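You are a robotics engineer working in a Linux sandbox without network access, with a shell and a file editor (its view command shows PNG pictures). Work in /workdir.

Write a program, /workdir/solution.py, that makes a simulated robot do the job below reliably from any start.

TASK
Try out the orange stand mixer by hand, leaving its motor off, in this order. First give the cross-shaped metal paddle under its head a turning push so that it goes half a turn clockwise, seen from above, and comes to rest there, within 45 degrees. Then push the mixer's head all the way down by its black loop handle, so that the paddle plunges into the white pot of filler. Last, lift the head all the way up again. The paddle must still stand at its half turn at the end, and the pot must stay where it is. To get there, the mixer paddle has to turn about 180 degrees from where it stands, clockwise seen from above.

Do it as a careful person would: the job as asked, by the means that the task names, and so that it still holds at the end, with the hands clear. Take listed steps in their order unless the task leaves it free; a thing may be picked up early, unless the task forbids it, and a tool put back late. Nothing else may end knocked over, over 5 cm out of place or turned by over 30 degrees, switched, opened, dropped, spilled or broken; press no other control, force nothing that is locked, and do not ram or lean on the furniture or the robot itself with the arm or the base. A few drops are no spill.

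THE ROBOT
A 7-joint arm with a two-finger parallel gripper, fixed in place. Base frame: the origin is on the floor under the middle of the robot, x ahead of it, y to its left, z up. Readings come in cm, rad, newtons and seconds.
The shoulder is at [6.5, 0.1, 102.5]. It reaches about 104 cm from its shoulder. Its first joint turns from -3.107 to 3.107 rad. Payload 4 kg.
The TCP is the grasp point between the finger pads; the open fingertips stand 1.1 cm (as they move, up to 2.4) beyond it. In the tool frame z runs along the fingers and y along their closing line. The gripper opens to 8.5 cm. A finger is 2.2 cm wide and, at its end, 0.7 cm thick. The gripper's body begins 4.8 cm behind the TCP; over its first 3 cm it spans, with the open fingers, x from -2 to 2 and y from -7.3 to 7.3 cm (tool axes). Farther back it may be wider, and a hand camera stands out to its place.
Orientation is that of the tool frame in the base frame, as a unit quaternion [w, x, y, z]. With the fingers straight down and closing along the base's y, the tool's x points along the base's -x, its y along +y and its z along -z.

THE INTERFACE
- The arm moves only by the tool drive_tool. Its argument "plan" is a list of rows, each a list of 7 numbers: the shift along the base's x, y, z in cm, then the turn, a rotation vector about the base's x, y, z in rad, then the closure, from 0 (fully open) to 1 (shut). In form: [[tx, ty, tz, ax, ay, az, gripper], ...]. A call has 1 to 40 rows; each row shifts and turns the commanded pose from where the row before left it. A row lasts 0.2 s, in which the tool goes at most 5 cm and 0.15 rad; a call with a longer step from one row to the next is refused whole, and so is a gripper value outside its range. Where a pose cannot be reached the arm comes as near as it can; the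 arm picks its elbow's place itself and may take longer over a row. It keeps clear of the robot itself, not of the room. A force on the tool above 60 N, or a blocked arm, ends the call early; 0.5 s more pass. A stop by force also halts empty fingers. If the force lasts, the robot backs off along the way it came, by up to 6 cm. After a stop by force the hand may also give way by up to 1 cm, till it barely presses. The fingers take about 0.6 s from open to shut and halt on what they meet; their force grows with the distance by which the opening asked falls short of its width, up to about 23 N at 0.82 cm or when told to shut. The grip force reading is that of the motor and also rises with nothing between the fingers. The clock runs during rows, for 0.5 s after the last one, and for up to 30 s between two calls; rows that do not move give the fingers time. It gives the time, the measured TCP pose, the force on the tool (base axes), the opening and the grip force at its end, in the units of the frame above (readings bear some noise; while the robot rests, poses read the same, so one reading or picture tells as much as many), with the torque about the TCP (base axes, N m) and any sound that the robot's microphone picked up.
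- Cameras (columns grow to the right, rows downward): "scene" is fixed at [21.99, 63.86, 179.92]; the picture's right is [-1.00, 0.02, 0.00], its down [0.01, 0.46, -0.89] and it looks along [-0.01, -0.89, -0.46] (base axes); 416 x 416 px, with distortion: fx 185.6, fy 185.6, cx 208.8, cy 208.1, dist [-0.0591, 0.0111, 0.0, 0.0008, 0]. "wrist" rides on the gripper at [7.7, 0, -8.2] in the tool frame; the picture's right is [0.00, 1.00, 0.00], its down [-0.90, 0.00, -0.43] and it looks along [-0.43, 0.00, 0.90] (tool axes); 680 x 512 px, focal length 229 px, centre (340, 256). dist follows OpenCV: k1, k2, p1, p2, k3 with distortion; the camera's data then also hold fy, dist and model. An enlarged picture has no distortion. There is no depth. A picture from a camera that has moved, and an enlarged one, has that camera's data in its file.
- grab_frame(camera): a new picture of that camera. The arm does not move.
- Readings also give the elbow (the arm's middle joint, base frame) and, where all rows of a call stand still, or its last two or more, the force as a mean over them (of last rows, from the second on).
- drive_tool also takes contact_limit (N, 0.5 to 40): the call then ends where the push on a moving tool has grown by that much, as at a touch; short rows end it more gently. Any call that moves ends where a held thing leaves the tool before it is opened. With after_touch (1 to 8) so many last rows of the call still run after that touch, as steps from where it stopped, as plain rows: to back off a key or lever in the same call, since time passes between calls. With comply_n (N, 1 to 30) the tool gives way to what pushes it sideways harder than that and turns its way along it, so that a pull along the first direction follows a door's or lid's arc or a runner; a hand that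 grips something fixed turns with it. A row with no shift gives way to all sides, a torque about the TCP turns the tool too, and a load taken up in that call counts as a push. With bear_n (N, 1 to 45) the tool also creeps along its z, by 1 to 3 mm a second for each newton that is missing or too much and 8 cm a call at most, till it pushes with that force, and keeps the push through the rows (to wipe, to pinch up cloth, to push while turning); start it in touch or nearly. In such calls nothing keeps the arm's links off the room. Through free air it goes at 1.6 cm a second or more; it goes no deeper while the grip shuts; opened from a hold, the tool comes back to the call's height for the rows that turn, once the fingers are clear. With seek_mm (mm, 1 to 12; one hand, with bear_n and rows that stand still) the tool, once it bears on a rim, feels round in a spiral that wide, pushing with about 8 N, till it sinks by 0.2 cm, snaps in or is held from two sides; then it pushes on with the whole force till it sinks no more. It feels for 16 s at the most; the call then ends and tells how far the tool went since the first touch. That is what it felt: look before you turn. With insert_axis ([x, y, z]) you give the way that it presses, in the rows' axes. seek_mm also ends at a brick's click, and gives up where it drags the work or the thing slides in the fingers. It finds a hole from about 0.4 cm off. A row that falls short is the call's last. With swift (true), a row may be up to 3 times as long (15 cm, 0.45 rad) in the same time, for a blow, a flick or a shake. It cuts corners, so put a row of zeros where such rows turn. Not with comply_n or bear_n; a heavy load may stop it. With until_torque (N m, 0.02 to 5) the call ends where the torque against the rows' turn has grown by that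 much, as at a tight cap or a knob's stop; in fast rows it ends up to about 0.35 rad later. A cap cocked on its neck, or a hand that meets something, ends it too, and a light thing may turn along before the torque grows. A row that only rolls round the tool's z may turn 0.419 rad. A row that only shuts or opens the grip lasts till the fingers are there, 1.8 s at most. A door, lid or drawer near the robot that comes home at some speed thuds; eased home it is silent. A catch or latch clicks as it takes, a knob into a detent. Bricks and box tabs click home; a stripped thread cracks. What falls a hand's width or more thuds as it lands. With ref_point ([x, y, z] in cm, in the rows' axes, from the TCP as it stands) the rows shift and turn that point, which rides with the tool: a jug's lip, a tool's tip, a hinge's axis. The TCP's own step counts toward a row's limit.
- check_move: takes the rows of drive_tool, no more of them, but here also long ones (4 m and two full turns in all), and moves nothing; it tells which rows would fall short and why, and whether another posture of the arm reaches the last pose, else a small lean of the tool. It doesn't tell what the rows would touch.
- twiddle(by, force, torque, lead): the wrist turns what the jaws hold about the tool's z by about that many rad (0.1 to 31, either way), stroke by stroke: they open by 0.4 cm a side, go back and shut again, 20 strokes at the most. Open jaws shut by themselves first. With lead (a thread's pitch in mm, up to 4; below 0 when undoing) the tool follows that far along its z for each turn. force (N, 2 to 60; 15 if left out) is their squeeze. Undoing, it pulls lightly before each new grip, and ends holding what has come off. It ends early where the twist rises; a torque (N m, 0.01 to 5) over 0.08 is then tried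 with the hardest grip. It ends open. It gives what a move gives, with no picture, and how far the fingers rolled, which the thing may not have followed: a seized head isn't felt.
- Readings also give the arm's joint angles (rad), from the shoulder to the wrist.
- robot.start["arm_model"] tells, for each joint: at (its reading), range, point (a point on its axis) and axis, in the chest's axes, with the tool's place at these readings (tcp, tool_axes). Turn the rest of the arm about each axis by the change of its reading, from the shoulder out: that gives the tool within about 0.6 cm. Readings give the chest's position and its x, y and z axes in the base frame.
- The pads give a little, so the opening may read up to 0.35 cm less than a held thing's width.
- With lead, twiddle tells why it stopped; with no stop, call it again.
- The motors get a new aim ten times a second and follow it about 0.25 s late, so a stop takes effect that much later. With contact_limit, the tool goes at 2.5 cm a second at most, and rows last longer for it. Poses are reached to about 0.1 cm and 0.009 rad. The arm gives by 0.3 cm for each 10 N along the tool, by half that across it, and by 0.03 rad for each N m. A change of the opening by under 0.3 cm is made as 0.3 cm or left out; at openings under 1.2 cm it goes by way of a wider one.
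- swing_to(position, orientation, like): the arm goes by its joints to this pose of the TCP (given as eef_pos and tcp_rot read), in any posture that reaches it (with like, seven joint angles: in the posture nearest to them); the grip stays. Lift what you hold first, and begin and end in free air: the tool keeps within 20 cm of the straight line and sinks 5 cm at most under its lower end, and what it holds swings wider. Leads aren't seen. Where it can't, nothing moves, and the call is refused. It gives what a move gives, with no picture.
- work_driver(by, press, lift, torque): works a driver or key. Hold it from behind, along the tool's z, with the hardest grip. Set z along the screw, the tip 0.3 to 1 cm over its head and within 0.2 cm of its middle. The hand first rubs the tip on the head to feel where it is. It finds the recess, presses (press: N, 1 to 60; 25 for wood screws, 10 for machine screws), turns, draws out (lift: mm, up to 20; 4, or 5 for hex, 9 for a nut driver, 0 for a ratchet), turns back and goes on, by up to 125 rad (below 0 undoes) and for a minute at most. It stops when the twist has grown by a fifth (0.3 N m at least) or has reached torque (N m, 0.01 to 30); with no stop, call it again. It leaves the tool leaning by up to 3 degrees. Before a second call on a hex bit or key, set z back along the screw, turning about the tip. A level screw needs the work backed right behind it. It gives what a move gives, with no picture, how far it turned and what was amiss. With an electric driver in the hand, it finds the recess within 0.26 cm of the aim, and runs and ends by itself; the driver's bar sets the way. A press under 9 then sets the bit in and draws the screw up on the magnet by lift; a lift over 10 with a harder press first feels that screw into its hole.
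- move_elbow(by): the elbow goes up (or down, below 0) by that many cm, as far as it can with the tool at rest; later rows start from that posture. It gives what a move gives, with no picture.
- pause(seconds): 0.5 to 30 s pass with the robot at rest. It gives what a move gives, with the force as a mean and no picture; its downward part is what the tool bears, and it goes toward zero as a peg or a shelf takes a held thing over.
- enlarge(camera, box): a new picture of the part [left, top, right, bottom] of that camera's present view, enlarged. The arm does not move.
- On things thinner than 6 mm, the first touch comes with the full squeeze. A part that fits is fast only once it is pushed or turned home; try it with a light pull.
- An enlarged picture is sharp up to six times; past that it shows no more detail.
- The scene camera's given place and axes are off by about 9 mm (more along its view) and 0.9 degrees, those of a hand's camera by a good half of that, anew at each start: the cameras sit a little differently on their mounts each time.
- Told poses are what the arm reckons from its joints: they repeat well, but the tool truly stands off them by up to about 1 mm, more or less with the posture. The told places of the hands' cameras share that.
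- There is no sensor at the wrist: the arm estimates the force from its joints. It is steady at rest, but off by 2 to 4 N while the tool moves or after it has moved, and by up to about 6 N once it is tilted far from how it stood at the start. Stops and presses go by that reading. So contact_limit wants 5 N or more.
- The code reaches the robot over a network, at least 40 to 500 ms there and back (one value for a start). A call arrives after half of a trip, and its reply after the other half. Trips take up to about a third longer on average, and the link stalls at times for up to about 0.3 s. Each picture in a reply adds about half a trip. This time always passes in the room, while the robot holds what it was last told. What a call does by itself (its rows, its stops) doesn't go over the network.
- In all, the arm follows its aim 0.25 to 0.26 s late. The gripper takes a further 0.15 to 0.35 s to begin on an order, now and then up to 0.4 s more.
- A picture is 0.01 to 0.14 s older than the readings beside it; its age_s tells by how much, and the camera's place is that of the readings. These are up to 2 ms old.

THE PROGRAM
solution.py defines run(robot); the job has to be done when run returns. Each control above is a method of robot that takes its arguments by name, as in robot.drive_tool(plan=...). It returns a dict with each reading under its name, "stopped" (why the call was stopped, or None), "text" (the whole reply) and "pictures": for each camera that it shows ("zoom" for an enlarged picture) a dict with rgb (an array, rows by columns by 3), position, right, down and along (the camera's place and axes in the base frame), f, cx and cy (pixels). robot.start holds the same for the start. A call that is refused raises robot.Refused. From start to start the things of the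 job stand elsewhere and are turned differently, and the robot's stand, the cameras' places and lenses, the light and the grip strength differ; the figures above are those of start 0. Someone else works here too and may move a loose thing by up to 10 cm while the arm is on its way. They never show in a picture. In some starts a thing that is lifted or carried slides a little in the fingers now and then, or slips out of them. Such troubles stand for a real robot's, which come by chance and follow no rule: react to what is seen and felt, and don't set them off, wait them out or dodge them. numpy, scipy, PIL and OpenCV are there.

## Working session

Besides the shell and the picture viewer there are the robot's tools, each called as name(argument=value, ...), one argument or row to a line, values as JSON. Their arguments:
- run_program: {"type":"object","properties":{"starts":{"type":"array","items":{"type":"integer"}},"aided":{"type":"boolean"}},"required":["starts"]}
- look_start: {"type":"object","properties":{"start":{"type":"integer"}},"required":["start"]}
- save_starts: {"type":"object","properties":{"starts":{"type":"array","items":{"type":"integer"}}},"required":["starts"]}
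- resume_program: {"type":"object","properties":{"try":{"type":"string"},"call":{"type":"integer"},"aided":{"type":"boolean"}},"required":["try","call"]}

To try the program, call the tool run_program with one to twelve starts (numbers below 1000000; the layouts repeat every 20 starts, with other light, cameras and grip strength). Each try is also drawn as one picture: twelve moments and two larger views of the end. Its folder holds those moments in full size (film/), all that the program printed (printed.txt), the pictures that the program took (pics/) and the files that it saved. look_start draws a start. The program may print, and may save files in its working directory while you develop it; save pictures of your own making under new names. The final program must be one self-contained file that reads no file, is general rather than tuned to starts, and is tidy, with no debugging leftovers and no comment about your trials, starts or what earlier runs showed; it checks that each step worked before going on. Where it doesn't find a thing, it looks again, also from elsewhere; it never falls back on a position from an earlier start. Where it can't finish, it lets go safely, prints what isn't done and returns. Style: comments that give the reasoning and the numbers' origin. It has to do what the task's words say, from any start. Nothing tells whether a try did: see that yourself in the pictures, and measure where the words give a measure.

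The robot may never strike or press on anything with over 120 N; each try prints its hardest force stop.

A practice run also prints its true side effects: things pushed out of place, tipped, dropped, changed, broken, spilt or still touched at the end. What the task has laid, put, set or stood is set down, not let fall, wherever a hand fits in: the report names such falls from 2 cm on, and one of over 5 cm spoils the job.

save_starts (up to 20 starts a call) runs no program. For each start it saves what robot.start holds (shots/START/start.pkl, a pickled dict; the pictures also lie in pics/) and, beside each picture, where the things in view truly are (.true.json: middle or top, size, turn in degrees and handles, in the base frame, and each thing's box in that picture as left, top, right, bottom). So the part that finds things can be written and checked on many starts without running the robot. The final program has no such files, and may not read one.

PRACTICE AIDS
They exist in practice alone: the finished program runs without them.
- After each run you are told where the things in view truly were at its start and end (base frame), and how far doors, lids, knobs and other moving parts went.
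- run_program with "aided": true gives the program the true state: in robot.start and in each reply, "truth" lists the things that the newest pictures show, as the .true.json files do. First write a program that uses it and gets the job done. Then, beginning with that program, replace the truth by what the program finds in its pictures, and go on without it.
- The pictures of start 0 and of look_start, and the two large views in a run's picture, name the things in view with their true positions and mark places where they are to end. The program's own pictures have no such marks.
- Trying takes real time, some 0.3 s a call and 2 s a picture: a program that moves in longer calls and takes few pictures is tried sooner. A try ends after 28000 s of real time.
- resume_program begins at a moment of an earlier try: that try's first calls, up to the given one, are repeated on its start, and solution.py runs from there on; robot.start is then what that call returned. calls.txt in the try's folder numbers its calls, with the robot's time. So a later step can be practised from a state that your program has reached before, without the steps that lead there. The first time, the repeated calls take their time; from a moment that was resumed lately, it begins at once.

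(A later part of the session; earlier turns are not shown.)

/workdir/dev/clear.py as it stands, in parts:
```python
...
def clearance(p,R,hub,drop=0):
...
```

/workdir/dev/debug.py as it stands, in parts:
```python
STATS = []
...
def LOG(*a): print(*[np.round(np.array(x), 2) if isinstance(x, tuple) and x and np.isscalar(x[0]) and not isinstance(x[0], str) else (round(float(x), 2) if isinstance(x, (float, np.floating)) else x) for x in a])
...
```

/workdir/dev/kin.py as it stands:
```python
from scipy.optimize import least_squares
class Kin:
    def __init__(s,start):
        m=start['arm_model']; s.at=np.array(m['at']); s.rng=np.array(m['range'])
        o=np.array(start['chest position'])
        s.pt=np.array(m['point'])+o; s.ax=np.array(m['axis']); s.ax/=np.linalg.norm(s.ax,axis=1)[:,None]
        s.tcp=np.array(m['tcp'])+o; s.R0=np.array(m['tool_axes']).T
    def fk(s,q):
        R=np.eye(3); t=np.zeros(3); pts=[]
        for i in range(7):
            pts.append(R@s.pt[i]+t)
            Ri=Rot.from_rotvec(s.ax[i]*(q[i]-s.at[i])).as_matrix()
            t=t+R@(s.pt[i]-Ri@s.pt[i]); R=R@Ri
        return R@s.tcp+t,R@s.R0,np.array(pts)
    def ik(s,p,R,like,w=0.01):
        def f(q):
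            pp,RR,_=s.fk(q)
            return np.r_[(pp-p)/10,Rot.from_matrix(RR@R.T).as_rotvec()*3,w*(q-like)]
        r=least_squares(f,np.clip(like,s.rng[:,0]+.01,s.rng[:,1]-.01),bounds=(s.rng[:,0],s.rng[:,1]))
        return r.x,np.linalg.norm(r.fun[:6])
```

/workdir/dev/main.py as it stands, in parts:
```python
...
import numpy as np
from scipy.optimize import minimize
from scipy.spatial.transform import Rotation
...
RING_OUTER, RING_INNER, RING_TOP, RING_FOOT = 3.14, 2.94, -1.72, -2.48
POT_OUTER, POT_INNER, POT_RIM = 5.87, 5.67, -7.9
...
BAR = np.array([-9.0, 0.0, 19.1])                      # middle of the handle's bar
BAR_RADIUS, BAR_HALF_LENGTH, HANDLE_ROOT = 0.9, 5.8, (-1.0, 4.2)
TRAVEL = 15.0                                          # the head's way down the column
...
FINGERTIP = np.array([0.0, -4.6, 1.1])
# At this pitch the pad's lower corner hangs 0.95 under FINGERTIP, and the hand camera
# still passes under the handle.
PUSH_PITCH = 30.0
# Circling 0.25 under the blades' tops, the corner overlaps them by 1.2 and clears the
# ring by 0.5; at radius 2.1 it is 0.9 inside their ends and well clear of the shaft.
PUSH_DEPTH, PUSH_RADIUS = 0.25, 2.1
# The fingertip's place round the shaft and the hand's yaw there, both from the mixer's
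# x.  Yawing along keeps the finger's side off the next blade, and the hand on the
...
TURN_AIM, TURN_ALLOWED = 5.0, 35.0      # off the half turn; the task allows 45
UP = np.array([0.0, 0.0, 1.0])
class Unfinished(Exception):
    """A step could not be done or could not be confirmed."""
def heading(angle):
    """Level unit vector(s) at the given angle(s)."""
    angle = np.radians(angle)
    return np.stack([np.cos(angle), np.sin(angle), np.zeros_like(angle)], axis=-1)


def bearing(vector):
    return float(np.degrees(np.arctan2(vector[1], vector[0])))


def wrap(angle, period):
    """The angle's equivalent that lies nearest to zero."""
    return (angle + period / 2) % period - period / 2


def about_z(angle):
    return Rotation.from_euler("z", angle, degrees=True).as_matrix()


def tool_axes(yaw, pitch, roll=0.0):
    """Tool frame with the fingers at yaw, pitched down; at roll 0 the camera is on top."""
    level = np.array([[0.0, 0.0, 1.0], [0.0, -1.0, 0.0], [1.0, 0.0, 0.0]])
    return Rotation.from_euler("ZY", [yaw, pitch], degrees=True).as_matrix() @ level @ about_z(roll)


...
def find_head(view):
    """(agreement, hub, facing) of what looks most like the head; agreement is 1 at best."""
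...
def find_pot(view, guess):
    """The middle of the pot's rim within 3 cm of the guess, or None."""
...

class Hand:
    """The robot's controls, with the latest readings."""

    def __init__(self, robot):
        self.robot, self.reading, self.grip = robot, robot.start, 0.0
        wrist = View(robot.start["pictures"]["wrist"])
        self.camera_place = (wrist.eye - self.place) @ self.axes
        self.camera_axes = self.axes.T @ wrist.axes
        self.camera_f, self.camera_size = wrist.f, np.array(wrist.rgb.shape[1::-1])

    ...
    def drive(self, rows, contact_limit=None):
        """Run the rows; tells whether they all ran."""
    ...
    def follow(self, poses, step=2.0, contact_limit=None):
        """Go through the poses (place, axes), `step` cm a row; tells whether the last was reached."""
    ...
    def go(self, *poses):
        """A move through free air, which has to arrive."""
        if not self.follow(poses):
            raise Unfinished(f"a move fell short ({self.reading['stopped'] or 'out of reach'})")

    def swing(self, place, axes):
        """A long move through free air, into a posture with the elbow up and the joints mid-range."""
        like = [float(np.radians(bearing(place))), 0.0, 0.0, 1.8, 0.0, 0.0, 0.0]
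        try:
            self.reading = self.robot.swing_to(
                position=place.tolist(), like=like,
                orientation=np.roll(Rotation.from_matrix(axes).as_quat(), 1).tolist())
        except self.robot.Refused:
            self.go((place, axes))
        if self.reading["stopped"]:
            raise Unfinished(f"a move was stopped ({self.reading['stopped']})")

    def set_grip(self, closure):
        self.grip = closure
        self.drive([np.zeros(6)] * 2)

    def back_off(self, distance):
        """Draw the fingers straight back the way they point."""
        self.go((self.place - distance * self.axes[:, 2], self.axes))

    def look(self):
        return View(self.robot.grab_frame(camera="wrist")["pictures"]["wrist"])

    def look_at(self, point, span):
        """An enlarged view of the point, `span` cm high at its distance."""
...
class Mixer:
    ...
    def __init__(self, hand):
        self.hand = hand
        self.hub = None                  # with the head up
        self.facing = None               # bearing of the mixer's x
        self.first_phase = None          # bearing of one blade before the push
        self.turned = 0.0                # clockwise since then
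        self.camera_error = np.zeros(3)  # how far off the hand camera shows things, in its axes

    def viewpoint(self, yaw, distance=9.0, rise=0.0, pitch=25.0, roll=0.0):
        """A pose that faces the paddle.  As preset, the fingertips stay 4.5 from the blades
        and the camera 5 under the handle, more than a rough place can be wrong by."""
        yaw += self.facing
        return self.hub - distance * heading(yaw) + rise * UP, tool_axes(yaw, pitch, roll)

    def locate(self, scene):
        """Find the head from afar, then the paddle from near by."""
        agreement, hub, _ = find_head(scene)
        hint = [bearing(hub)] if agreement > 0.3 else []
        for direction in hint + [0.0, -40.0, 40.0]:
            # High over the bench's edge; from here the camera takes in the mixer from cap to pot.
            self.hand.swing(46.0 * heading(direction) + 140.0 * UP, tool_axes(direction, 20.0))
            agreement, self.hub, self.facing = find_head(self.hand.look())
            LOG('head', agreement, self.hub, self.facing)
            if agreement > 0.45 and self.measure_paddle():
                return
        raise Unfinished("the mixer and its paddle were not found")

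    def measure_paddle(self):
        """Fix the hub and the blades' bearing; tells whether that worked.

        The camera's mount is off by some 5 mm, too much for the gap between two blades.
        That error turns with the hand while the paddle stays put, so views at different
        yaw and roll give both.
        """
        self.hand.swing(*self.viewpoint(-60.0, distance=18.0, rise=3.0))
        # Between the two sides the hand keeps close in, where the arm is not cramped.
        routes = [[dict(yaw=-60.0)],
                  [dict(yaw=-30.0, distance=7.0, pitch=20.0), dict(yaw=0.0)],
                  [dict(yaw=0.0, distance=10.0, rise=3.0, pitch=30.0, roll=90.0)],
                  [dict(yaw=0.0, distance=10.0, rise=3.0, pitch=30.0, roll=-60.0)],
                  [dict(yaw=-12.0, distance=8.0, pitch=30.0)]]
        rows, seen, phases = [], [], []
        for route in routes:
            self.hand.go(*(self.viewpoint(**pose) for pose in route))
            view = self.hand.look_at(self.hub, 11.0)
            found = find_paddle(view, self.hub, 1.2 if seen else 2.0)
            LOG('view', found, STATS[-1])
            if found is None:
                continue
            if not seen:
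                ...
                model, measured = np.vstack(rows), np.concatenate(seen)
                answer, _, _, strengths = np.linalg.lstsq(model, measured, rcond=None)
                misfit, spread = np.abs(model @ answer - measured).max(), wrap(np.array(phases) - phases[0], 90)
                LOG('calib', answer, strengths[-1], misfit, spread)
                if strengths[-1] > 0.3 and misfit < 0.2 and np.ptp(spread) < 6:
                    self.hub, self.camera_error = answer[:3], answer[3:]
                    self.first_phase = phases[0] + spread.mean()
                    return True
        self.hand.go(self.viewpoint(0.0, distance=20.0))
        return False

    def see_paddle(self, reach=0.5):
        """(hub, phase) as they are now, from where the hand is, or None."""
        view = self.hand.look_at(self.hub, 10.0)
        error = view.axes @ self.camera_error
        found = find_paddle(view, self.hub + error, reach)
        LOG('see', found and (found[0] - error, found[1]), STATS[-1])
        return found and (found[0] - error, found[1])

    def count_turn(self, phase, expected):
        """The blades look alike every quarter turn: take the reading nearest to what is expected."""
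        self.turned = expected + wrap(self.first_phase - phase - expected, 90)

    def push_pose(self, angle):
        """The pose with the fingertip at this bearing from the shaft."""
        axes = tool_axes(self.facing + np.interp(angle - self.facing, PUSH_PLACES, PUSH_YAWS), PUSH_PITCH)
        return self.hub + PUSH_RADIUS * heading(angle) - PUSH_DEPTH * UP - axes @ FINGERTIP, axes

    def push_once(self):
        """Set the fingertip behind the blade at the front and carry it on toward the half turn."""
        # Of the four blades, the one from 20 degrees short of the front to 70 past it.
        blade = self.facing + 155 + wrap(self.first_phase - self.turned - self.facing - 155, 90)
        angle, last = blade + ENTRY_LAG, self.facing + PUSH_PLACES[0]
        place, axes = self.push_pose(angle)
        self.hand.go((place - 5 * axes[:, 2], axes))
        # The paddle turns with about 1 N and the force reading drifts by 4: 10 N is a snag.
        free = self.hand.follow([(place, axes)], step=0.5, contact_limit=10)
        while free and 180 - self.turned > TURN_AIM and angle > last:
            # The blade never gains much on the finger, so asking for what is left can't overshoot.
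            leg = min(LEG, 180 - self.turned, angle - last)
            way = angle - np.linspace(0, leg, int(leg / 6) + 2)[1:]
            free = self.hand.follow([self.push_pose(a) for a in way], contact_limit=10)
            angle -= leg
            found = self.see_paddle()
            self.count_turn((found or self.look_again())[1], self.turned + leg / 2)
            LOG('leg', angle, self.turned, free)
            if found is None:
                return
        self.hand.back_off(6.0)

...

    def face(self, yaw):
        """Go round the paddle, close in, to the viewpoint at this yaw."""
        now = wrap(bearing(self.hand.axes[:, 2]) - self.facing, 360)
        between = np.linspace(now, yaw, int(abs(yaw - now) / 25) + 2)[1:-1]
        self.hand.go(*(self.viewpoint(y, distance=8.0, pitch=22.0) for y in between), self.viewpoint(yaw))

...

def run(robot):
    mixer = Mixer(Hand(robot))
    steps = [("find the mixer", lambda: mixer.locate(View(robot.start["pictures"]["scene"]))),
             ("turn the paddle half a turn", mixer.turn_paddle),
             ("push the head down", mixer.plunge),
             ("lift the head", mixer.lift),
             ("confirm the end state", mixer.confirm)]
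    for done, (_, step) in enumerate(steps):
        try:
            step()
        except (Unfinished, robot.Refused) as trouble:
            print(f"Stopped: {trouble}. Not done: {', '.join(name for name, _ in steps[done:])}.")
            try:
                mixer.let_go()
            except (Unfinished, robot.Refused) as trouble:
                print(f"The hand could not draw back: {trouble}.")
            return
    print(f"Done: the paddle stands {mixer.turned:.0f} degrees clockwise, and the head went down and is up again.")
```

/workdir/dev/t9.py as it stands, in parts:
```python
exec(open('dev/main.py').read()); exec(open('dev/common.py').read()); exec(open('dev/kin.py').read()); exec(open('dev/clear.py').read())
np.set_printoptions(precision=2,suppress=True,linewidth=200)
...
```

```bash
cd /workdir && cat dev/common.py && python3 -c "
import pickle
s=pickle.load(open('shots/0/start.pkl','rb'))
print(s.keys()); print(s['arm_model']); print(s['text'][:1500])
for i in range(20):
    s=pickle.load(open(f'shots/{i}/start.pkl','rb')); print(i, s['joint angles'], s['eef_pos'], s['elbow'], s['chest position'])
"; ls runs/007_start0 runs/007_start0/film; cat runs/007_start0/printed.txt | cut -c1-200
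```

```text
import numpy as np, cv2, pickle
from scipy.spatial.transform import Rotation as Rot

def quat_to_R(q):
    return Rot.from_quat([q[1],q[2],q[3],q[0]]).as_matrix()
def R_to_quat(R):
    x,y,z,w=Rot.from_matrix(R).as_quat(); return [float(w),float(x),float(y),float(z)]
def frame(z, x):
    z=np.array(z,float); z/=np.linalg.norm(z)
    x=np.array(x,float); x-=z*(x@z); x/=np.linalg.norm(x)
    return np.column_stack([x,np.cross(z,x),z])
class Arm:
    def __init__(s,robot):
        s.r=robot; s.last=robot.start; s.grip=0.0
    @property
    def p(s): return np.array(s.last['eef_pos'],float)
    @property
    def R(s): return quat_to_R(s.last['tcp_rot'])
    def rows(s,p,R=None,step=3.0,turn=0.12):
        R=s.R if R is None else R
        d=np.array(p,float)-s.p; rv=Rot.from_matrix(R@s.R.T).as_rotvec()
        n=int(max(1,np.ceil(np.linalg.norm(d)/step),np.ceil(np.linalg.norm(rv)/turn)))
        return [[*map(float,d/n),*map(float,rv/n),s.grip] for _ in range(n)]
    def drive(s,rows,**k):
        for i in range(0,len(rows),40):
            s.last=s.r.drive_tool(plan=rows[i:i+40],**k)
            if s.last['stopped']: print('STOP',s.last['stopped']); break
        return s.last
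    def go(s,p,R=None,step=3.0,turn=0.12,**k):
        return s.drive(s.rows(p,R,step,turn),**k)
    def show(s,tag=''):
        l=s.last; print(tag,l['t'],l['eef_pos'],l['tcp_rot'],'F',l['force'],'T',l['torque'],'w',l['width'],l['grip_force'],'q',l['joint angles'],'el',l['elbow'],l['stopped'])
def aim(yaw,pitch,roll=0):
    y,p=np.radians(yaw),np.radians(pitch)
    R=frame([np.cos(y)*np.cos(p),np.sin(y)*np.cos(p),-np.sin(p)],[0,0,1])
    return R@Rot.from_euler('z',roll,degrees=True).as_matrix()
def project(pic,P):
    d=np.atleast_2d(P)-pic['position']
    z=d@pic['along']
    return np.stack([pic['cx']+pic['f']*(d@pic['right'])/z,pic['cy']+pic['f']*(d@pic['down'])/z],-1)
def zoom_on(robot,pic,P,k):
    u,v=project(pic,P)[0]; w,h=340/k,256/k
    u=np.clip(u,w,680-w); v=np.clip(v,h,512-h)
    return robot.enlarge(camera='wrist',box=[int(u-w),int(v-h),int(u+w),int(v+h)])
dict_keys(['stopped', 'text', 't', 'eef_pos', 'tcp_rot', 'force', 'torque', 'width', 'grip_force', 'joint angles', 'elbow', 'chest position', 'chest axes', 'pictures', 'arm_model'])
{'at': [1.78268, -0.43284, 1.25158, 1.62089, 0.4119, 1.65771, 2.61834], 'range': [[-3.05433, 3.05433], [-2.19911, 2.19911], [-3.05433, 3.05433], [0.03491, 2.53073], [-3.05433, 3.05433], [-2.04204, 2.04204], [-3.05433, 3.05433]], 'point': [[6.0, 0.0, -12.84], [6.53, 0.11, 0.0], [9.0, -8.38, 19.1], [10.55, -16.51, 38.45], [28.22, -5.63, 40.5], [37.35, -0.34, 41.41], [37.34, -0.34, 24.66]], 'axis': [[0.0, 0.0, 1.0], [-0.9776, -0.2104, 0.0], [-0.0882, 0.4101, -0.9078], [-0.4881, 0.7766, 0.3982], [-0.8628, -0.4982, -0.086], [-0.5, 0.866, -0.0007], [0.0004, 0.001, 1.0]], 'slides': [False, False, False, False, False, False, False], 'tcp': [37.33, -0.36, 10.46], 'tool_axes': [[-1.0, -0.0003, 0.0004], [-0.0003, 1.0, -0.001], [-0.0004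, -0.001, -1.0]]}
t: 0.0
eef_pos: [37.33, -0.37, 112.96]
tcp_rot: [0.0, 0.0, 1.0, -0.001]
force: [0.0, 0.0, 0.0]
torque: [0.0, 0.0, 0.0]
width: 8.5
grip_force: 0.1
joint angles: [1.782, -0.433, 1.251, 1.621, 0.412, 1.658, 2.618]
elbow: [10.61, -16.48, 140.9]
chest position: [-0.02, 0.0, 102.47]
chest axes: [[1.0, 0.0, 0.0], [0.0, 1.0, 0.0], [0.0, 0.0, 1.0]]
0 [1.782, -0.433, 1.251, 1.621, 0.412, 1.658, 2.618] [37.33, -0.37, 112.96] [10.61, -16.48, 140.9] [-0.02, 0.0, 102.47]
1 [-2.056, -0.693, -1.061, 1.573, -0.627, 1.883, -2.25] [37.28, 1.48, 112.96] [17.99, 24.59, 134.5] [0.0, -0.0, 102.48]
2 [1.782, -0.497, 1.216, 1.62, 0.468, 1.693, 2.594] [37.35, -2.14, 112.91] [11.01, -18.89, 139.81] [0.01, -0.01, 102.49]
3 [1.813, -0.506, 1.21, 1.621, 0.475, 1.7, 2.559] [37.31, -1.42, 112.89] [11.69, -19.09, 139.6] [0.0, -0.01, 102.48]
4 [1.784, -0.496, 1.218, 1.62, 0.468, 1.691, 2.59] [37.36, -2.09, 112.88] [11.1, -18.89, 139.8] [-0.01, 0.02, 102.49]
5 [1.909, -0.476, 1.225, 1.623, 0.449, 1.681, 2.471] [37.14, 2.5, 112.89] [13.09, -17.38, 140.18] [0.0, -0.01, 102.46]
6 [1.782, -0.433, 1.251, 1.621, 0.412, 1.656, 2.618] [37.39, -0.39, 112.94] [10.48, -16.5, 140.9] [-0.0, -0.0, 102.48]
7 [1.908, -0.478, 1.223, 1.623, 0.449, 1.681, 2.47] [37.16, 2.44, 112.89] [13.1, -17.41, 140.09] [0.01, -0.01, 102.48]
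8 [-0.068, -0.002, 0.042, 1.593, 0.0, 1.55, -3.032] [37.24, -3.32, 112.94] [5.89, -0.52, 144.59] [-0.01, 0.01, 102.47]
9 [-0.068, -0.003, 0.042, 1.595, 0.0, 1.55, -3.033] [37.22, -3.29, 112.94] [5.9, -0.49, 144.6] [-0.0, -0.02, 102.47]
10 [1.904, -0.503, 1.21, 1.621, 0.469, 1.696, 2.47] [37.26, 1.67, 112.94] [13.29, -18.31, 139.71] [0.01, 0.02, 102.49]
11 [1.909, -0.476, 1.223, 1.621, 0.449, 1.682, 2.47] [37.19, 2.49, 112.97] [13.1, -17.4, 140.1] [0.0, -0.01, 102.47]
12 [1.784, -0.433, 1.253, 1.62, 0.408, 1.658, 2.618] [37.32, -0.31, 112.97] [10.59, -16.52, 140.89] [0.0, -0.01, 102.47]
13 [1.806, -0.489, 1.22, 1.62, 0.461, 1.688, 2.573] [37.34, -1.15, 112.92] [11.39, -18.5, 139.9] [0.01, -0.02, 102.47]
14 [-1.99, -0.518, -1.216, 1.569, -0.492, 1.744, -2.412] [37.37, -0.33, 112.92] [13.8, 19.91, 138.69] [-0.0, -0.01, 102.47]
15 [1.742, -0.356, 1.29, 1.621, 0.34, 1.62, 2.69] [37.33, 0.63, 112.93] [9.42, -13.7, 142.1] [-0.02, 0.02, 102.5]
16 [-1.99, -0.518, -1.216, 1.569, -0.492, 1.744, -2.412] [37.41, -0.33, 112.93] [13.78, 19.91, 138.69] [0.0, 0.0, 102.47]
17 [1.812, -0.506, 1.21, 1.62, 0.475, 1.7, 2.557] [37.34, -1.44, 112.94] [11.7, -19.09, 139.63] [-0.01, -0.01, 102.49]
18 [1.742, -0.354, 1.29, 1.621, 0.34, 1.62, 2.69] [37.32, 0.62, 112.93] [9.41, -13.7, 142.1] [0.02, 0.0, 102.48]
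19 [1.813, -0.508, 1.21, 1.621, 0.475, 1.698, 2.557] [37.29, -1.32, 112.89] [11.7, -19.09, 139.6] [-0.02, 0.01, 102.48]
runs/007_start0:
calls.txt
film
film.png
log.pkl
pics
printed.txt
solution.py

runs/007_start0/film:
00_0s.png
01_9s.png
02_19s.png
03_27s.png
04_33s.png
05_47s.png
06_54s.png
07_68s.png
08_74s.png
09_83s.png
10_104s.png
11_109s.png
     > swing 8.5 [41.18, -20.46, 140.05] q [-0.37 -0.45  0.12  1.68  0.    0.69  0.06] el [-11.   6. 140.] F [-3.7, -0.6, 1.5] 
head 0.67 [ 71.4  -35.07 108.61] -3.42
     > swing 14.1 [63.34, -18.93, 111.59] q [ 0.9   0.75  1.32  1.68  0.38  0.54 -1.32] el [ 25.  22. 133.] F [-4.3, -0.9, 2.9] 
     > drive 15.7 [67.37, -27.09, 108.57] q [ 0.62  0.81  1.19  1.59  0.35  0.41 -1.27] el [ 32.  17. 131.] F [-3.4, 1.0, 3.9] 
view (array([ 70.81, -35.05, 109.09]), 0.5) [0.63 0.18 0.6 ]
     > drive 19.4 [61.79, -34.5, 109.12] q [-0.23  0.57  0.97  1.79  1.32 -1.18 -1.18] el [ 28.  -6. 138.] F [-3.6, -0.2, 1.4] 
view (array([ 70.97, -35.24, 109.01]), 0.5) [0.5  0.13 0.52]
     > drive 23.4 [60.86, -34.51, 112.11] q [-0.23  0.48  0.95  1.69  1.55 -1.1  -2.95] el [ 25.  -5. 140.] F [-1.6, -0.3, 2.1] 
view (array([ 70.9 , -35.16, 108.73]), 0.0) [0.6  0.21 0.53]
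calib [ 71.03 -35.06 108.86   0.19  -0.07  -0.15] 0.45 0.04 [ 0.   0.  -0.5]
     > drive 27.4 [64.65, -41.33, 111.57] q [-0.4   0.69  0.93  1.39  1.5  -1.25 -1.47] el [ 31. -11. 135.] F [-2.8, -0.2, 1.3] 
     > drive 30.1 [68.93, -41.39, 109.18] q [-0.4   0.77  0.89  1.31  1.46 -1.2  -1.5 ] el [ 33. -12. 132.] F [-3.0, -0.2, 0.2] 
     > drive 32.9 [66.39, -39.05, 109.21] q [-0.07  0.62  1.02  1.65  1.38 -0.79 -1.55] el [ 31.  -3. 136.] F [-2.7, 0.2, 1.6] 
see (array([ 70.97, -35.1 , 108.89]), 64.0) [0.54 0.17 0.44]
leg 180.33 26.33 True
     > drive 36.2 [66.41, -36.17, 109.19] q [ 0.25  0.61  1.11  1.71  1.54 -0.33 -1.98] el [ 30.   5. 137.] F [-4.1, -0.1, 3.4] 
see (array([ 70.99, -35.05, 108.92]), 14.5) [0.52 0.17 0.49]
leg 120.33 75.83 True
     > drive 39.5 [67.55, -34.77, 109.11] q [ 0.48  1.04  1.62  1.54  2.01 -0.58 -3.04] el [ 39.  16. 123.] F [-3.5, 0.8, 2.9] 
see (array([ 70.95, -35.04, 109.03]), 49.5) [0.46 0.15 0.5 ]
leg 60.33 130.83 True
     > drive 42.5 [67.89, -34.73, 109.12] q [ 0.39  1.4   2.09  1.48  1.64 -1.06 -3.06] el [ 45.  14. 109.] F [-4.7, -0.3, 2.6] 
see (array([ 70.95, -35.05, 108.97]), 38.5) [0.46 0.16 0.52]
leg 11.17 141.83 False
     > drive 44.4 [65.5, -30.1, 112.12] q [ 0.49  1.36  2.17  1.54  1.72 -1.12 -3.06] el [ 43.  18. 111.] F [-3.5, 0.9, 3.8] 
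     > drive 47.4 [62.07, -34.49, 108.89] q [-0.04  1.11  1.76  1.8   0.92 -1.84 -1.51] el [ 44.  -3. 121.] F [-2.8, -0.5, 1.4] 
see (array([ 70.98, -35.03, 108.9 ]), 39.0) [0.54 0.17 0.6 ]
     > drive 49.2 [62.55, -38.18, 111.72] q [ 0.04  1.06  1.84  1.7   1.08 -1.57 -1.76] el [ 43.   0. 123.] F [-2.3, -0.1, 2.4] 
     > drive 52.1 [66.8, -39.56, 109.11] q [ 0.02  1.12  1.77  1.61  1.02 -1.48 -1.81] el [ 44.  -1. 120.] F [-2.9, -0.6, 2.1] 
     > drive 54.1 [66.0, -37.58, 109.19] q [ 0.21  1.16  1.87  1.73  1.09 -1.29 -2.  ] el [ 44.   7. 119.] F [-4.4, 0.4, 3.2] 
see (array([ 70.93, -35.09, 108.94]), 38.5) [0.49 0.16 0.46]
leg 150.33 141.83 True
     > drive 56.6 [66.47, -35.74, 109.15] q [ 0.35  1.25  1.96  1.71  1.24 -1.11 -2.33] el [ 44.  12. 115.] F [-4.1, 0.0, 2.5] 
see (array([ 70.98, -35.06, 108.91]), 9.5) [0.52 0.15 0.5 ]
leg 112.17 170.83 True
     > drive 58.1 [66.65, -35.63, 109.2] q [ 0.36  1.26  1.98  1.69  1.29 -1.07 -2.42] el [ 44.  13. 115.] F [-3.7, 0.3, 2.3] 
see (array([ 70.95, -35.05, 108.96]), 1.0) [0.5  0.15 0.46]
leg 103.0 179.33 True
     > drive 60.0 [62.93, -31.95, 112.16] q [ 0.47  1.21  2.07  1.79  1.38 -1.12 -2.39] el [ 42.  17. 117.] F [-3.7, -0.5, 3.6] 
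     > drive 62.2 [62.06, -34.5, 108.9] q [-0.04  1.04  1.68  1.79  0.99 -1.76 -1.46] el [ 42.  -3. 123.] F [-2.3, -1.2, 1.7] 
see (array([ 71.06, -35.06, 108.81]), 1.0) [0.48 0.12 0.52]
     > drive 63.6 [62.06, -34.54, 108.9] q [-0.04  1.02  1.65  1.8   1.   -1.74 -1.43] el [ 42.  -2. 124.] F [-2.3, -1.2, 1.3] 
pot [0.   0.08 0.  ] ('pot', 0.7733469, 0.22104426)
     > drive 68.5 [54.99, -34.1, 127.91] q [-0.21  0.37  1.15  1.87  1.14 -1.45 -2.71] el [ 21.  -4. 141.] F [-2.3, -1.9, 1.6] 
     > drive 72.1 [62.07, -34.58, 127.85] q [-0.17  0.47  1.09  1.75  1.03 -1.34 -2.76] el [ 25.  -4. 140.] F [-3.8, -1.0, 1.1] 
     > drive 74.2 [62.06, -34.56, 127.94] q [-0.17  0.47  1.09  1.75  1.03 -1.34 -2.76] el [ 25.  -4. 140.] F [-3.4, -0.7, 4.2] 
     > drive 82.8 [62.05, -34.56, 112.96] q [-0.29  0.74  0.95  1.96  0.79 -1.62 -2.44] el [ 33.  -9. 133.] F [-1.5, -2.9, 17.6] 
     > drive 84.3 [62.06, -34.56, 112.95] q [-0.29  0.76  0.96  1.96  0.78 -1.64 -2.44] el [ 34.  -9. 133.] F [-0.6, -3.2, 27.1] 
slide 15 True -0.01 [-0.6, -3.2, 27.1] 1.75
     > drive 87.5 [62.09, -34.56, 112.96] q [-0.31  0.76  0.93  1.97  0.74 -1.66 -2.42] el [ 34. -10. 132.] F [-5.4, -2.2, 6.8] stopped in row 12: the held thing left the tool; the command
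slide 28 False -0.0 [-5.4, -2.2, 6.8] 1.75
     > drive 96.4 [62.12, -34.6, 127.95] q [-0.19  0.48  1.05  1.77  0.98 -1.36 -2.71] el [ 25.  -5. 140.] F [-5.8, -1.8, -2.2] stopped in row 40: the force on the tool changed by as much 
slide 15 False -0.01 [-5.8, -1.8, -2.2] 1.75
     > drive 98.7 [62.08, -34.6, 127.98] q [-0.2   0.48  1.05  1.77  0.98 -1.36 -2.71] el [ 25.  -5. 140.] F [-3.8, -2.3, 1.6] 
     > drive 100.3 [54.16, -34.16, 127.64] q [-0.26  0.38  1.1   1.93  1.09 -1.49 -2.62] el [ 21.  -5. 141.] F [-4.2, -1.0, 2.5] 
     > drive 103.8 [53.08, -33.98, 110.82] q [-0.2   0.7   1.35  2.05  1.16 -1.71 -1.  ] el [ 33.  -7. 134.] F [-3.0, -0.6, 3.0] 
     > drive 105.4 [62.05, -34.59, 108.84] q [-0.07  0.79  1.36  1.79  1.18 -1.47 -1.29] el [ 36.  -3. 132.] F [-3.0, -2.0, 1.3] 
see (array([ 71.01, -35.05, 108.85]), 1.5) [0.5  0.14 0.46]
     > drive 106.8 [62.05, -34.45, 108.84] q [-0.07  0.79  1.36  1.8   1.18 -1.46 -1.29] el [ 36.  -3. 132.] F [-2.4, -2.0, 1.3] 
pot [-0.08  0.08  0.  ] ('pot', 0.77721655, 0.2244763)
     > drive 108.8 [52.96, -34.05, 110.89] q [-0.11  0.66  1.46  1.94  1.34 -1.59 -1.17] el [ 32.  -4. 135.] F [-2.2, -1.7, 1.2] 
Done: the paddle stands 179 degrees clockwise, and the head went down and is up again.
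```

View /workdir/start0/pics/000_scene.png

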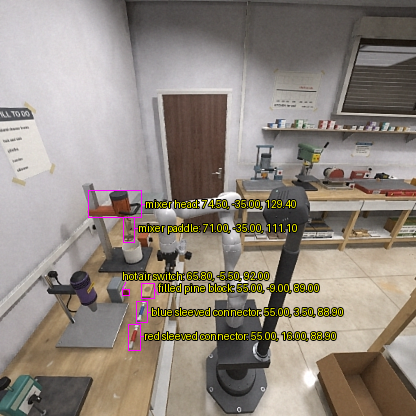

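```bash
cd /workdir && grep -h REFUSED runs/007_start*/printed.txt; python3 - <<'E'
import pickle
for s in (0,1,8):
    L=pickle.load(open(f'runs/007_start{s}/log.pkl','rb'))
    print('=====',s)
    for n,k,r in L:
        if n=='drive_tool' and k['plan'][0][6]==1:
            print(len(k['plan']), round(sum(x[2] for x in k['plan']),2), k.get('contact_limit'), r['eef_pos'], r['tcp_rot'], r['force'], r['torque'], r['stopped'], [x for x in r if x not in ('stopped','text','t','eef_pos','tcp_rot','force','torque','width','grip_force','joint angles','elbow','chest position','chest axes','pictures')])
E
cat shots/0/pics/*scene*.true.json | head -c 2500
```

```text
   REFUSED swing_to it found no way there; nothing moved
   REFUSED swing_to it found no way there; nothing moved
===== 0
2 0.0 None [62.06, -34.56, 127.94] [-0.484, 0.485, -0.515, 0.515] [-3.4, -0.7, 4.2] [-0.07, -0.04, 0.03] None ['mean force', "joints allow a turn about the tool's z of"]
40 -16.1 15 [62.05, -34.56, 112.96] [-0.487, 0.483, -0.511, 0.518] [-1.5, -2.9, 17.6] [0.32, 0.06, 0.34] None ["joints allow a turn about the tool's z of"]
4 -0.8 15 [62.06, -34.56, 112.95] [-0.49, 0.48, -0.508, 0.521] [-0.6, -3.2, 27.1] [0.4, 0.05, 0.24] None ["joints allow a turn about the tool's z of"]
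21 -4.2 28 [62.09, -34.56, 112.96] [-0.497, 0.472, -0.5, 0.53] [-5.4, -2.2, 6.8] [0.41, -0.01, 0.2] stopped in row 12: the held thing left the tool; the commanded pose is now the measured one ["joints allow a turn about the tool's z of", 'stopped in row 12']
40 16.4 15 [62.12, -34.6, 127.95] [-0.493, 0.476, -0.505, 0.525] [-5.8, -1.8, -2.2] [0.2, -0.02, 0.36] stopped in row 40: the force on the tool changed by as much as was asked; the commanded pose now lies on the row's line, as far along as the tool got ["joints allow a turn about the tool's z of", 'stopped in row 40']
===== 1
2 0.0 None [62.02, -29.51, 127.99] [-0.485, 0.484, -0.513, 0.517] [-1.1, -2.9, 1.0] [0.04, -0.46, 0.54] None ['mean force', "joints allow a turn about the tool's z of"]
40 -16.1 15 [62.02, -29.5, 113.03] [-0.488, 0.483, -0.51, 0.519] [-0.7, -3.0, 0.8] [-0.05, -0.37, 0.39] stopped in row 40: the force on the tool changed by as much as was asked; the commanded pose now lies on the row's line, as far along as the tool got ["joints allow a turn about the tool's z of", 'stopped in row 40']
40 16.4 15 [62.03, -29.51, 128.04] [0.48, -0.486, 0.518, -0.515] [-2.9, -1.6, -1.1] [-0.21, -0.11, 0.21] stopped in row 40: the force on the tool changed by as much as was asked; the commanded pose now lies on the row's line, as far along as the tool got ["joints allow a turn about the tool's z of", 'stopped in row 40']
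===== 8
2 0.0 None [56.96, -39.49, 128.01] [-0.488, 0.485, -0.512, 0.515] [0.9, 2.1, 0.3] [0.24, 0.03, -0.01] None ['mean force', "joints allow a turn about the tool's z of"]
40 -16.1 15 [56.96, -39.5, 113.03] [-0.488, 0.485, -0.511, 0.516] [-1.8, 1.3, 1.7] [0.34, 0.54, 0.16] stopped in row 40: the force on the tool changed by as much as was asked; the commanded pose now lies on the row's line, as far along as the tool got ["joints allow a turn about the tool's z of", 'stopped in row 40']
40 16.4 15 [56.98, -39.51, 128.03] [0.48, -0.493, 0.519, -0.507] [-4.1, 1.0, -11.8] [0.24, 0.09, 0.04] None ["joints allow a turn about the tool's z of"]
5 1.0 15 [57.0, -39.51, 128.03] [0.473, -0.502, 0.524, -0.5] [-2.8, -2.7, -12.9] [0.36, 0.06, 0.02] None ["joints allow a turn about the tool's z of"]
21 4.2 28 [57.03, -39.49, 128.03] [0.455, -0.527, 0.539, -0.473] [-1.5, -0.2, -2.8] [0.31, -0.01, 0.09] stopped in row 16: the arm was blocked (hand on something outside); the commanded pose is now the measured one ["joints allow a turn about the tool's z of", 'stops so far', 'stopped in row 16']
{"time_s": 0.0, "things": [{"name": "mixer paddle", "centre": [71.0, -35.0, 111.1], "moves": "turns", "axis": [0.0, 0.0, -1.0], "pivot": [71.0, -35.0, 118.0], "now": 0.0, "shut_open": [0.0, 360.0], "box": [123, 217, 134, 242]}, {"name": "mixer head", "centre": [74.5, -35.0, 129.4], "handles": [[62.0, -35.0, 128.0]], "moves": "slides", "axis": [0.0, 0.0, -1.0], "now": 0.0, "shut_open": [0.0, 15.0], "box": [88, 190, 141, 217]}, {"name": "blue sleeved connector", "centre": [55.0, 3.5, 88.9], "size": [10.6, 1.8, 1.8], "yaw": -90.0, "tilt": 0, "foot_top_z": [88.0, 89.8], "box": [136, 301, 147, 322]}, {"name": "filled pine block", "centre": [55.0, -9.0, 89.0], "size": [9.0, 5.0, 2.0], "yaw": -90.0, "tilt":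 0, "foot_top_z": [88.0, 90.0], "box": [141, 283, 154, 298]}, {"name": "red sleeved connector", "centre": [55.0, 16.0, 88.9], "size": [10.6, 1.8, 1.8], "yaw": -90.0, "tilt": 0, "foot_top_z": [88.0, 89.8], "box": [128, 324, 140, 350]}, {"name": "hot air switch", "centre": [65.8, -5.5, 92.0], "handles": [[65.1, -5.5, 92.0]], "moves": "turns", "axis": [1.0, 0.0, 0.0], "pivot": [67.0, -5.5, 92.0], "now": 0.0, "shut_open": [0.0, 90.0], "box": [122, 289, 129, 295]}]}
```

```bash
cd /workdir && cp dev/main.py dev/main_v1.py && python3 - <<'E'
s=open('dev/main.py').read()
def rep(a,b):
    global s
    assert s.count(a)==1,(s.count(a),a)
    s=s.replace(a,b)
rep("from scipy.optimize import minimize","from scipy.optimize import least_squares, minimize")
rep('''# At this pitch the pad's lower corner hangs 0.95 under FINGERTIP, and the hand camera
# still passes under the handle.
PUSH_PITCH = 30.0
# Circling 0.25 under the blades' tops, the corner overlaps them by 1.2 and clears the
# ring by 0.5; at radius 2.1 it is 0.9 inside their ends and well clear of the shaft.
PUSH_DEPTH, PUSH_RADIUS = 0.25, 2.1
''','''# Near the paddle the fingers point down by this much: enough to lift the finger's root
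# over the blades, but far from lining up with the forearm, where the wrist would lock.
PITCH = 18.0
# The pad's lower corner hangs 1.05 under FINGERTIP.  With that 0.15 under the blades'
# tops, it overlaps them by 1.2 and clears the ring by 0.5; at radius 2.1 it is 0.9
# inside their ends and well clear of the shaft.
PUSH_DEPTH, PUSH_RADIUS = 0.15, 2.1
''')
rep("PUSH_YAWS), PUSH_PITCH)","PUSH_YAWS), PITCH)")
rep('''class Hand:
    """The robot's controls''','''def arm_posture(start, place, axes, swivel):
    """Joint angles for a pose, with the third joint at `swivel` rad; 0 has the elbow on top."""
    model, chest = start["arm_model"], np.array(start["chest axes"])
    place, axes = chest @ (place - start["chest position"]), chest @ axes
    middle = np.array([np.radians(bearing(place)) + swivel, 0.0, swivel, 1.8, 0.0, 0.0, 0.0])

    def misfit(joints):
        tool_place, tool = np.array(model["tcp"]), np.array(model["tool_axes"]).T
        for point, axis, change in list(zip(model["point"], model["axis"], joints - model["at"]))[::-1]:
            turn = Rotation.from_rotvec(change * np.array(axis)).as_matrix()
            tool_place, tool = point + turn @ (tool_place - point), turn @ tool
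        # The slight pull to mid-range picks the wrist's unflipped way.
        return np.r_[(tool_place - place) / 30, Rotation.from_matrix(tool @ axes.T).as_rotvec(),
                     joints[2] - swivel, 0.01 * (joints - middle)]

    return least_squares(misfit, middle, bounds=np.array(model["range"]).T).x.tolist()


class Hand:
    """The robot's controls''')
a=s.index("    def swing(self"); b=s.index("    def set_grip")
s=s[:a]+'''    def swing(self, place, axes, swivels):
        """A long move through free air, into the first of these postures that it can get to."""
        pose = {"position": place.tolist(), "orientation": np.roll(Rotation.from_matrix(axes).as_quat(), 1).tolist()}
        for swivel in swivels:
            try:
                self.reading = self.robot.swing_to(like=arm_posture(self.robot.start, place, axes, swivel), **pose)
            except self.robot.Refused:
                continue
            if self.reading["stopped"]:
                raise Unfinished(f"a move was stopped ({self.reading['stopped']})")
            return
        self.go((place, axes))

    def raise_elbow(self):
        """Undo the elbow's drift: on top it is clear of the bench, and the wrist lifts the most."""
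        self.reading = self.robot.move_elbow(by=15.0)

'''+s[b:]
rep("def viewpoint(self, yaw, distance=9.0, rise=0.0, pitch=25.0, roll=0.0):","def viewpoint(self, yaw, distance=9.0, rise=0.0, pitch=PITCH, roll=0.0):")
rep('''            self.hand.swing(46.0 * heading(direction) + 140.0 * UP, tool_axes(direction, 20.0))
''','''            # The elbow is then behind the shoulder, and goes to the right of the camera's mast.
            self.hand.swing(46.0 * heading(direction) + 140.0 * UP, tool_axes(direction, 20.0),
                            swivels=(0.3, 0.15, 0.5, 0.0, 0.8))
''')
a=s.index("        self.hand.swing(*self.viewpoint(-60.0"); b=s.index("        rows, seen, phases")
s=s[:a]+'''        # Pointing away from the robot, the swing from the first look has little to turn.
        self.hand.swing(*self.viewpoint(bearing(self.hub) - self.facing, distance=19.0, rise=2.0, pitch=25.0),
                        swivels=(0.0, 0.3, -0.3))
        # Between the two sides the hand keeps close in, where the arm is not cramped.
        routes = [[dict(yaw=-60.0)],
                  [dict(yaw=-30.0, distance=7.5), dict(yaw=0.0)],
                  [dict(yaw=0.0, distance=10.0, rise=3.0, pitch=25.0, roll=-90.0)],
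                  [dict(yaw=0.0, distance=10.0, rise=3.0, pitch=25.0, roll=60.0)],
                  [dict(yaw=-12.0, distance=8.0)]]
'''+s[b:]
rep("self.hand.go(self.viewpoint(0.0, distance=20.0))\n        return False","self.stand_back()\n        return False")
rep('''        self.hand.go((place - 5 * axes[:, 2], axes))
''','''        self.hand.go((place - 5 * axes[:, 2], axes))
        self.hand.raise_elbow()
''')
a=s.index("    def face(self"); b=s.index("def run(robot)")
s=s[:a]+'''    def sides(self):
        """Bring the hand to one viewpoint after another, the nearest first."""
        now = wrap(bearing(self.hand.axes[:, 2]) - self.facing, 360)
        for yaw in sorted((0.0, -25.0, -50.0), key=lambda yaw: abs(yaw - now)):
            self.hand.go(self.viewpoint(yaw))
            yield

    def stand_back(self):
        """In front of the handle and 7 clear of it, so that the hand can rise or sink."""
        self.hand.go(self.viewpoint(0.0, distance=18.0, rise=2.0))

    def inspect(self, reach=1.0):
        """(hub, phase), looked at with the hand clear of the paddle."""
        for _ in self.sides():
            found = self.see_paddle(reach)
            if found:
                return found
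        raise Unfinished("the paddle could not be seen")

    def turn_paddle(self):
        for _ in range(4):
            self.push_once()
            self.count_turn(self.inspect()[1], self.turned)
            if self.turned > 180 - 2 * TURN_AIM:
                break
        if abs(self.turned - 180) > TURN_ALLOWED:
            raise Unfinished(f"the paddle stands at {self.turned:.0f} degrees")

    def check_pot(self):
        """The ring has 2.5 of room all round in a centred pot; half of that has to be left."""
        rim = self.hub + POT_RIM * UP
        for _ in self.sides():
            view = self.hand.look_at(rim, 16.0)
            guess = rim + view.axes @ self.camera_error
            middle = find_pot(view, guess)
            LOG('pot', None if middle is None else middle - guess, STATS[-1])
            if middle is not None and np.linalg.norm(middle - guess) < (POT_INNER - RING_OUTER) / 2:
                return
        raise Unfinished("the pot is not under the paddle")

    def bar(self, drop):
        return self.hub + about_z(self.facing) @ BAR - drop * UP

    def holds_bar(self):
        return abs(self.hand.reading["width"] - 2 * BAR_RADIUS) < 0.5

    def grip_handle(self):
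        """One finger over the bar and one under it, so that the pads bear the load squarely."""
        bar, axes = self.bar(self.drop), tool_axes(self.facing, 0.0, -90.0)
        self.hand.go((bar - 8 * axes[:, 2], axes))
        if self.hand.follow([(bar, axes)], step=0.5, contact_limit=10):
            self.hand.raise_elbow()
            self.hand.set_grip(1.0)

    def let_go(self):
        self.hand.set_grip(0.0)
        self.hand.back_off(8.0)

    def slide_head(self, drop, force):
        """Slide the gripped head toward an end of its way; tells whether that end was felt."""
        height = self.bar(drop)[2]
        sense = 1.0 if drop == 0 else -1.0

        def left():
            return sense * (height - self.hand.place[2])

        def slide(way, step, limit):
            return self.hand.drive([[0, 0, sense * step, 0, 0, 0]] * int(way / step), limit)

        if slide(left() - 1.0, 0.5, force):
            LOG('slide', left(), self.hand.reading['force'], self.hand.reading['width'])
            # The last cm is slow.  Asking for 1 more than there is builds up some 15 N at the
            # stop, so a hand that has not followed by half of that stands against it.
            slide(left() + 1.0, 0.15, 8)
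        LOG('slide end', left(), self.hand.reading['force'], self.hand.reading['width'])
        if not self.holds_bar():
            return False
        self.drop = self.bar(0.0)[2] - self.hand.place[2]
        return abs(left()) < 0.5

    def move_head(self, drop):
        """Take the head to an end stop.  If it sticks on the way, push harder; if the handle
        is missed or slips, look where the head is and take hold again."""
        for force in (15, 25, 40, 40):
            if not self.holds_bar():
                self.grip_handle()
            if self.holds_bar() and self.slide_head(drop, force):
                return
            if not self.holds_bar():
                self.let_go()
                self.measure_drop()
        raise Unfinished("the head did not come to its end stop")

    def measure_drop(self):
        """From in front of the handle, see how far the head stands under its top."""
        self.hand.go(self.viewpoint(0.0, distance=19.0, rise=BAR[2] + 2.0, pitch=0.0))
        agreement, hub, _ = find_head(self.hand.look())
        LOG('drop', agreement, hub)
        if agreement > 0.45:
            self.drop = float(np.clip(self.hub[2] - hub[2], 0.0, TRAVEL))

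    def plunge(self):
        self.check_pot()
        self.stand_back()
        self.move_head(TRAVEL)

    def lift(self):
        """Lift the head, and see from the paddle's height that it stays up with the hand off."""
        for _ in range(3):
            self.move_head(0.0)
            self.let_go()
            self.measure_drop()
            self.stand_back()
            # The head's outline tells its height to about 1; the paddle's edges do better.
            if self.drop < 1.5:
                hub, phase = self.inspect(reach=1.5)
                self.count_turn(phase, self.turned)
                self.drop = self.hub[2] - hub[2]
                if self.drop < 0.4:
                    return
                self.stand_back()
        raise Unfinished(f"the head stands {self.drop:.1f} cm under its top")

    def confirm(self):
        """The paddle has kept its half turn and the pot its place."""
        if abs(self.turned - 180) > TURN_ALLOWED:
            raise Unfinished(f"the paddle has moved to {self.turned:.0f} degrees")
        self.check_pot()
        self.stand_back()


'''+s[b:]
rep("        self.camera_error = np.zeros(3)","        self.drop = 0.0                  # how far the head is under its top\n        self.camera_error = np.zeros(3)")
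open('dev/main.py','w').write(s)
E
cat > dev/t10.py <<'E'
exec(open('dev/main.py').read()); exec(open('dev/common.py').read()); exec(open('dev/kin.py').read()); exec(open('dev/clear.py').read())
import json,time
np.set_printoptions(precision=2,suppress=True,linewidth=200)
def path(k,q0,q1,hub):
    F=[k.fk(q0+(q1-q0)*t) for t in np.linspace(0,1,31)]; P=np.array([f[0] for f in F]); d=P[-1]-P[0]; t=np.clip((P-P[0])@d/(d@d),0,1)
    c=min((v,n) for f in F for n,v in clearance(f[0],f[1],hub).items())
    return 'dev %.1f clr %.1f'%(np.linalg.norm(P-P[0]-t[:,None]*d,axis=1).max(),c[0])
import glob
for s in range(20):
    st=pickle.load(open(f'shots/{s}/start.pkl','rb')); k=Kin(st)
    T=json.load(open(glob.glob(f'shots/{s}/pics/*scene*.true.json')[0]))['things']
    hub=np.array([t['centre'] for t in T if t['name']=='mixer paddle'][0]); hub[2]=108.9; b=bearing(hub)
    t0=time.time(); q=np.array(arm_posture(st,46*heading(b)+140*UP,tool_axes(b,20),.3)); t0=time.time()-t0
    q2=np.array(arm_posture(st,hub-19*heading(b)+2*UP,tool_axes(b,25),0))
    print(s,hub[:2],q,k.fk(q)[2][3].round(),path(k,np.array(st['joint angles']),q,hub),q2,path(k,q,q2,hub),round(t0,2))
E
python3 dev/t10.py
```

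```text
0 [ 71. -35.] [ 0.19 -0.51  0.3   1.69  0.6   0.78 -0.44] [-14.  -4. 139.] dev 5.8 clr 17.1 [-0.56  0.07 -0.    2.21  0.34 -0.29 -0.28] dev 6.0 clr 9.1 0.01
1 [ 71. -30.] [ 0.29 -0.52  0.3   1.7   0.65  0.81 -0.49] [-14.  -7. 139.] dev 10.2 clr 21.7 [-0.5   0.02  0.    2.26  0.32 -0.29 -0.27] dev 6.2 clr 8.5 0.01
2 [ 71. -40.] [ 0.1  -0.51  0.3   1.69  0.55  0.77 -0.4 ] [-14.  -3. 139.] dev 5.1 clr 20.1 [-0.62  0.13 -0.    2.14  0.35 -0.28 -0.29] dev 5.9 clr 9.7 0.01
3 [ 66. -35.] [ 0.14 -0.51  0.3   1.69  0.57  0.77 -0.42] [-14.  -3. 139.] dev 5.1 clr 13.5 [-0.62 -0.03  0.    2.31  0.41 -0.3  -0.34] dev 5.0 clr 7.3 0.01
4 [ 71. -40.] [ 0.09 -0.5   0.3   1.69  0.55  0.76 -0.39] [-14.  -2. 139.] dev 5.1 clr 20.1 [-0.62  0.13 -0.    2.14  0.35 -0.28 -0.29] dev 5.8 clr 9.6 0.01
5 [ 76. -30.] [ 0.34 -0.52  0.3   1.69  0.67  0.82 -0.51] [-13.  -7. 139.] dev 5.6 clr 19.7 [-0.46  0.12 -0.    2.15  0.27 -0.27 -0.23] dev 7.2 clr 10.2 0.01
6 [ 71. -35.] [ 0.19 -0.51  0.3   1.69  0.6   0.78 -0.44] [-14.  -4. 139.] dev 5.8 clr 17.1 [-0.56  0.07 -0.    2.21  0.34 -0.29 -0.28] dev 6.0 clr 9.1 0.01
7 [ 76. -30.] [ 0.34 -0.52  0.3   1.7   0.67  0.82 -0.51] [-13.  -7. 139.] dev 5.6 clr 19.8 [-0.46  0.12 -0.    2.15  0.27 -0.27 -0.23] dev 7.2 clr 10.2 0.01
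8 [ 66. -40.] [ 0.04 -0.5   0.3   1.69  0.52  0.75 -0.37] [-14.  -1. 139.] dev 4.5 clr 18.5 [-0.67  0.03  0.    2.25  0.41 -0.3  -0.34] dev 5.0 clr 8.1 0.01
9 [ 66. -40.] [ 0.04 -0.5   0.3   1.69  0.52  0.76 -0.37] [-14.  -1. 139.] dev 4.5 clr 18.5 [-0.67  0.03  0.    2.25  0.41 -0.29 -0.34] dev 5.0 clr 8.1 0.01
10 [ 71. -30.] [ 0.29 -0.52  0.3   1.7   0.65  0.81 -0.49] [-14.  -6. 139.] dev 5.3 clr 15.5 [-0.5   0.02  0.    2.26  0.32 -0.29 -0.27] dev 6.1 clr 8.5 0.01
11 [ 76. -30.] [ 0.34 -0.52  0.3   1.7   0.67  0.82 -0.51] [-13.  -7. 139.] dev 5.6 clr 19.8 [-0.46  0.12 -0.    2.15  0.27 -0.27 -0.23] dev 7.2 clr 10.2 0.01
12 [ 71. -35.] [ 0.19 -0.51  0.3   1.69  0.6   0.79 -0.44] [-14.  -4. 139.] dev 5.8 clr 17.1 [-0.56  0.07 -0.    2.21  0.34 -0.29 -0.28] dev 6.0 clr 9.1 0.01
13 [ 76. -40.] [ 0.15 -0.51  0.3   1.69  0.58  0.78 -0.42] [-14.  -4. 139.] dev 5.2 clr 24.2 [-0.57  0.22 -0.    2.03  0.32 -0.25 -0.28] dev 6.6 clr 11.0 0.01
14 [ 71. -35.] [ 0.19 -0.51  0.3   1.69  0.6   0.79 -0.44] [-14.  -4. 139.] dev 5.8 clr 23.6 [-0.56  0.07 -0.    2.21  0.34 -0.29 -0.28] dev 6.0 clr 9.1 0.01
15 [ 76. -35.] [ 0.23 -0.51  0.3   1.69  0.62  0.79 -0.46] [-14.  -5. 139.] dev 6.5 clr 20.9 [-0.52  0.17 -0.    2.09  0.3  -0.26 -0.25] dev 6.8 clr 10.6 0.01
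16 [ 71. -35.] [ 0.19 -0.51  0.3   1.69  0.6   0.79 -0.44] [-14.  -4. 139.] dev 5.8 clr 23.6 [-0.56  0.07 -0.    2.21  0.34 -0.29 -0.28] dev 6.0 clr 9.0 0.01
17 [ 66. -35.] [ 0.14 -0.51  0.3   1.69  0.57  0.77 -0.42] [-14.  -3. 139.] dev 5.0 clr 13.5 [-0.62 -0.03  0.    2.31  0.41 -0.3  -0.34] dev 5.0 clr 7.3 0.01
18 [ 76. -35.] [ 0.24 -0.52  0.3   1.69  0.62  0.79 -0.46] [-14.  -5. 139.] dev 6.5 clr 20.9 [-0.52  0.17 -0.    2.09  0.3  -0.26 -0.25] dev 6.8 clr 10.6 0.01
19 [ 66. -35.] [ 0.14 -0.51  0.3   1.69  0.57  0.77 -0.41] [-14.  -3. 139.] dev 5.0 clr 13.5 [-0.62 -0.03  0.    2.31  0.41 -0.3  -0.34] dev 5.0 clr 7.3 0.01
```

```bash
cd /workdir && sed -i 's/distance=19.0, rise=2.0, pitch=25.0),/distance=19.0, rise=2.0),/' dev/main.py && cat > dev/debug.py <<'E'


STATS = []
import pickle
np.set_printoptions(precision=2, suppress=True, linewidth=200, legacy='1.25')
_out = []
def LOG(*a): _out.append(' '.join(str(np.round(np.array(x), 2) if isinstance(x, tuple) and x and np.isscalar(x[0]) and not isinstance(x[0], str) else (round(float(x), 2) if isinstance(x, (float, np.floating)) else x)) for x in a))
_run = run
class _Spy:
    def __init__(s, r): s.r = r; s.start = r.start; s.Refused = r.Refused; s.log = []
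    def __getattr__(s, n):
        def f(**k):
            try: r = getattr(s.r, n)(**k)
            except s.Refused as e:
                print('   REFUSED', n, e); LOG('REFUSED', n, str(e)); raise
            s.log.append((n, k, r))
            if 'eef_pos' in r and n in ('drive_tool', 'swing_to', 'move_elbow'):
                LOG('     >', n[:5], r['t'], r['eef_pos'], 'q', np.array(r['joint angles']), 'el', np.array(r['elbow']).round(), 'F', r['force'], (r['stopped'] or '')[:60])
            return r
        return f
def run(robot):
    s = _Spy(robot)
    try: _run(s)
    finally:
        pickle.dump(s.log, open('log.pkl', 'wb')); open('moves.txt', 'w').write('\n'.join(_out) + '\n')
E
cat dev/main.py dev/debug.py > solution.py; python3 -m py_compile solution.py
```

```text
(no output)
```

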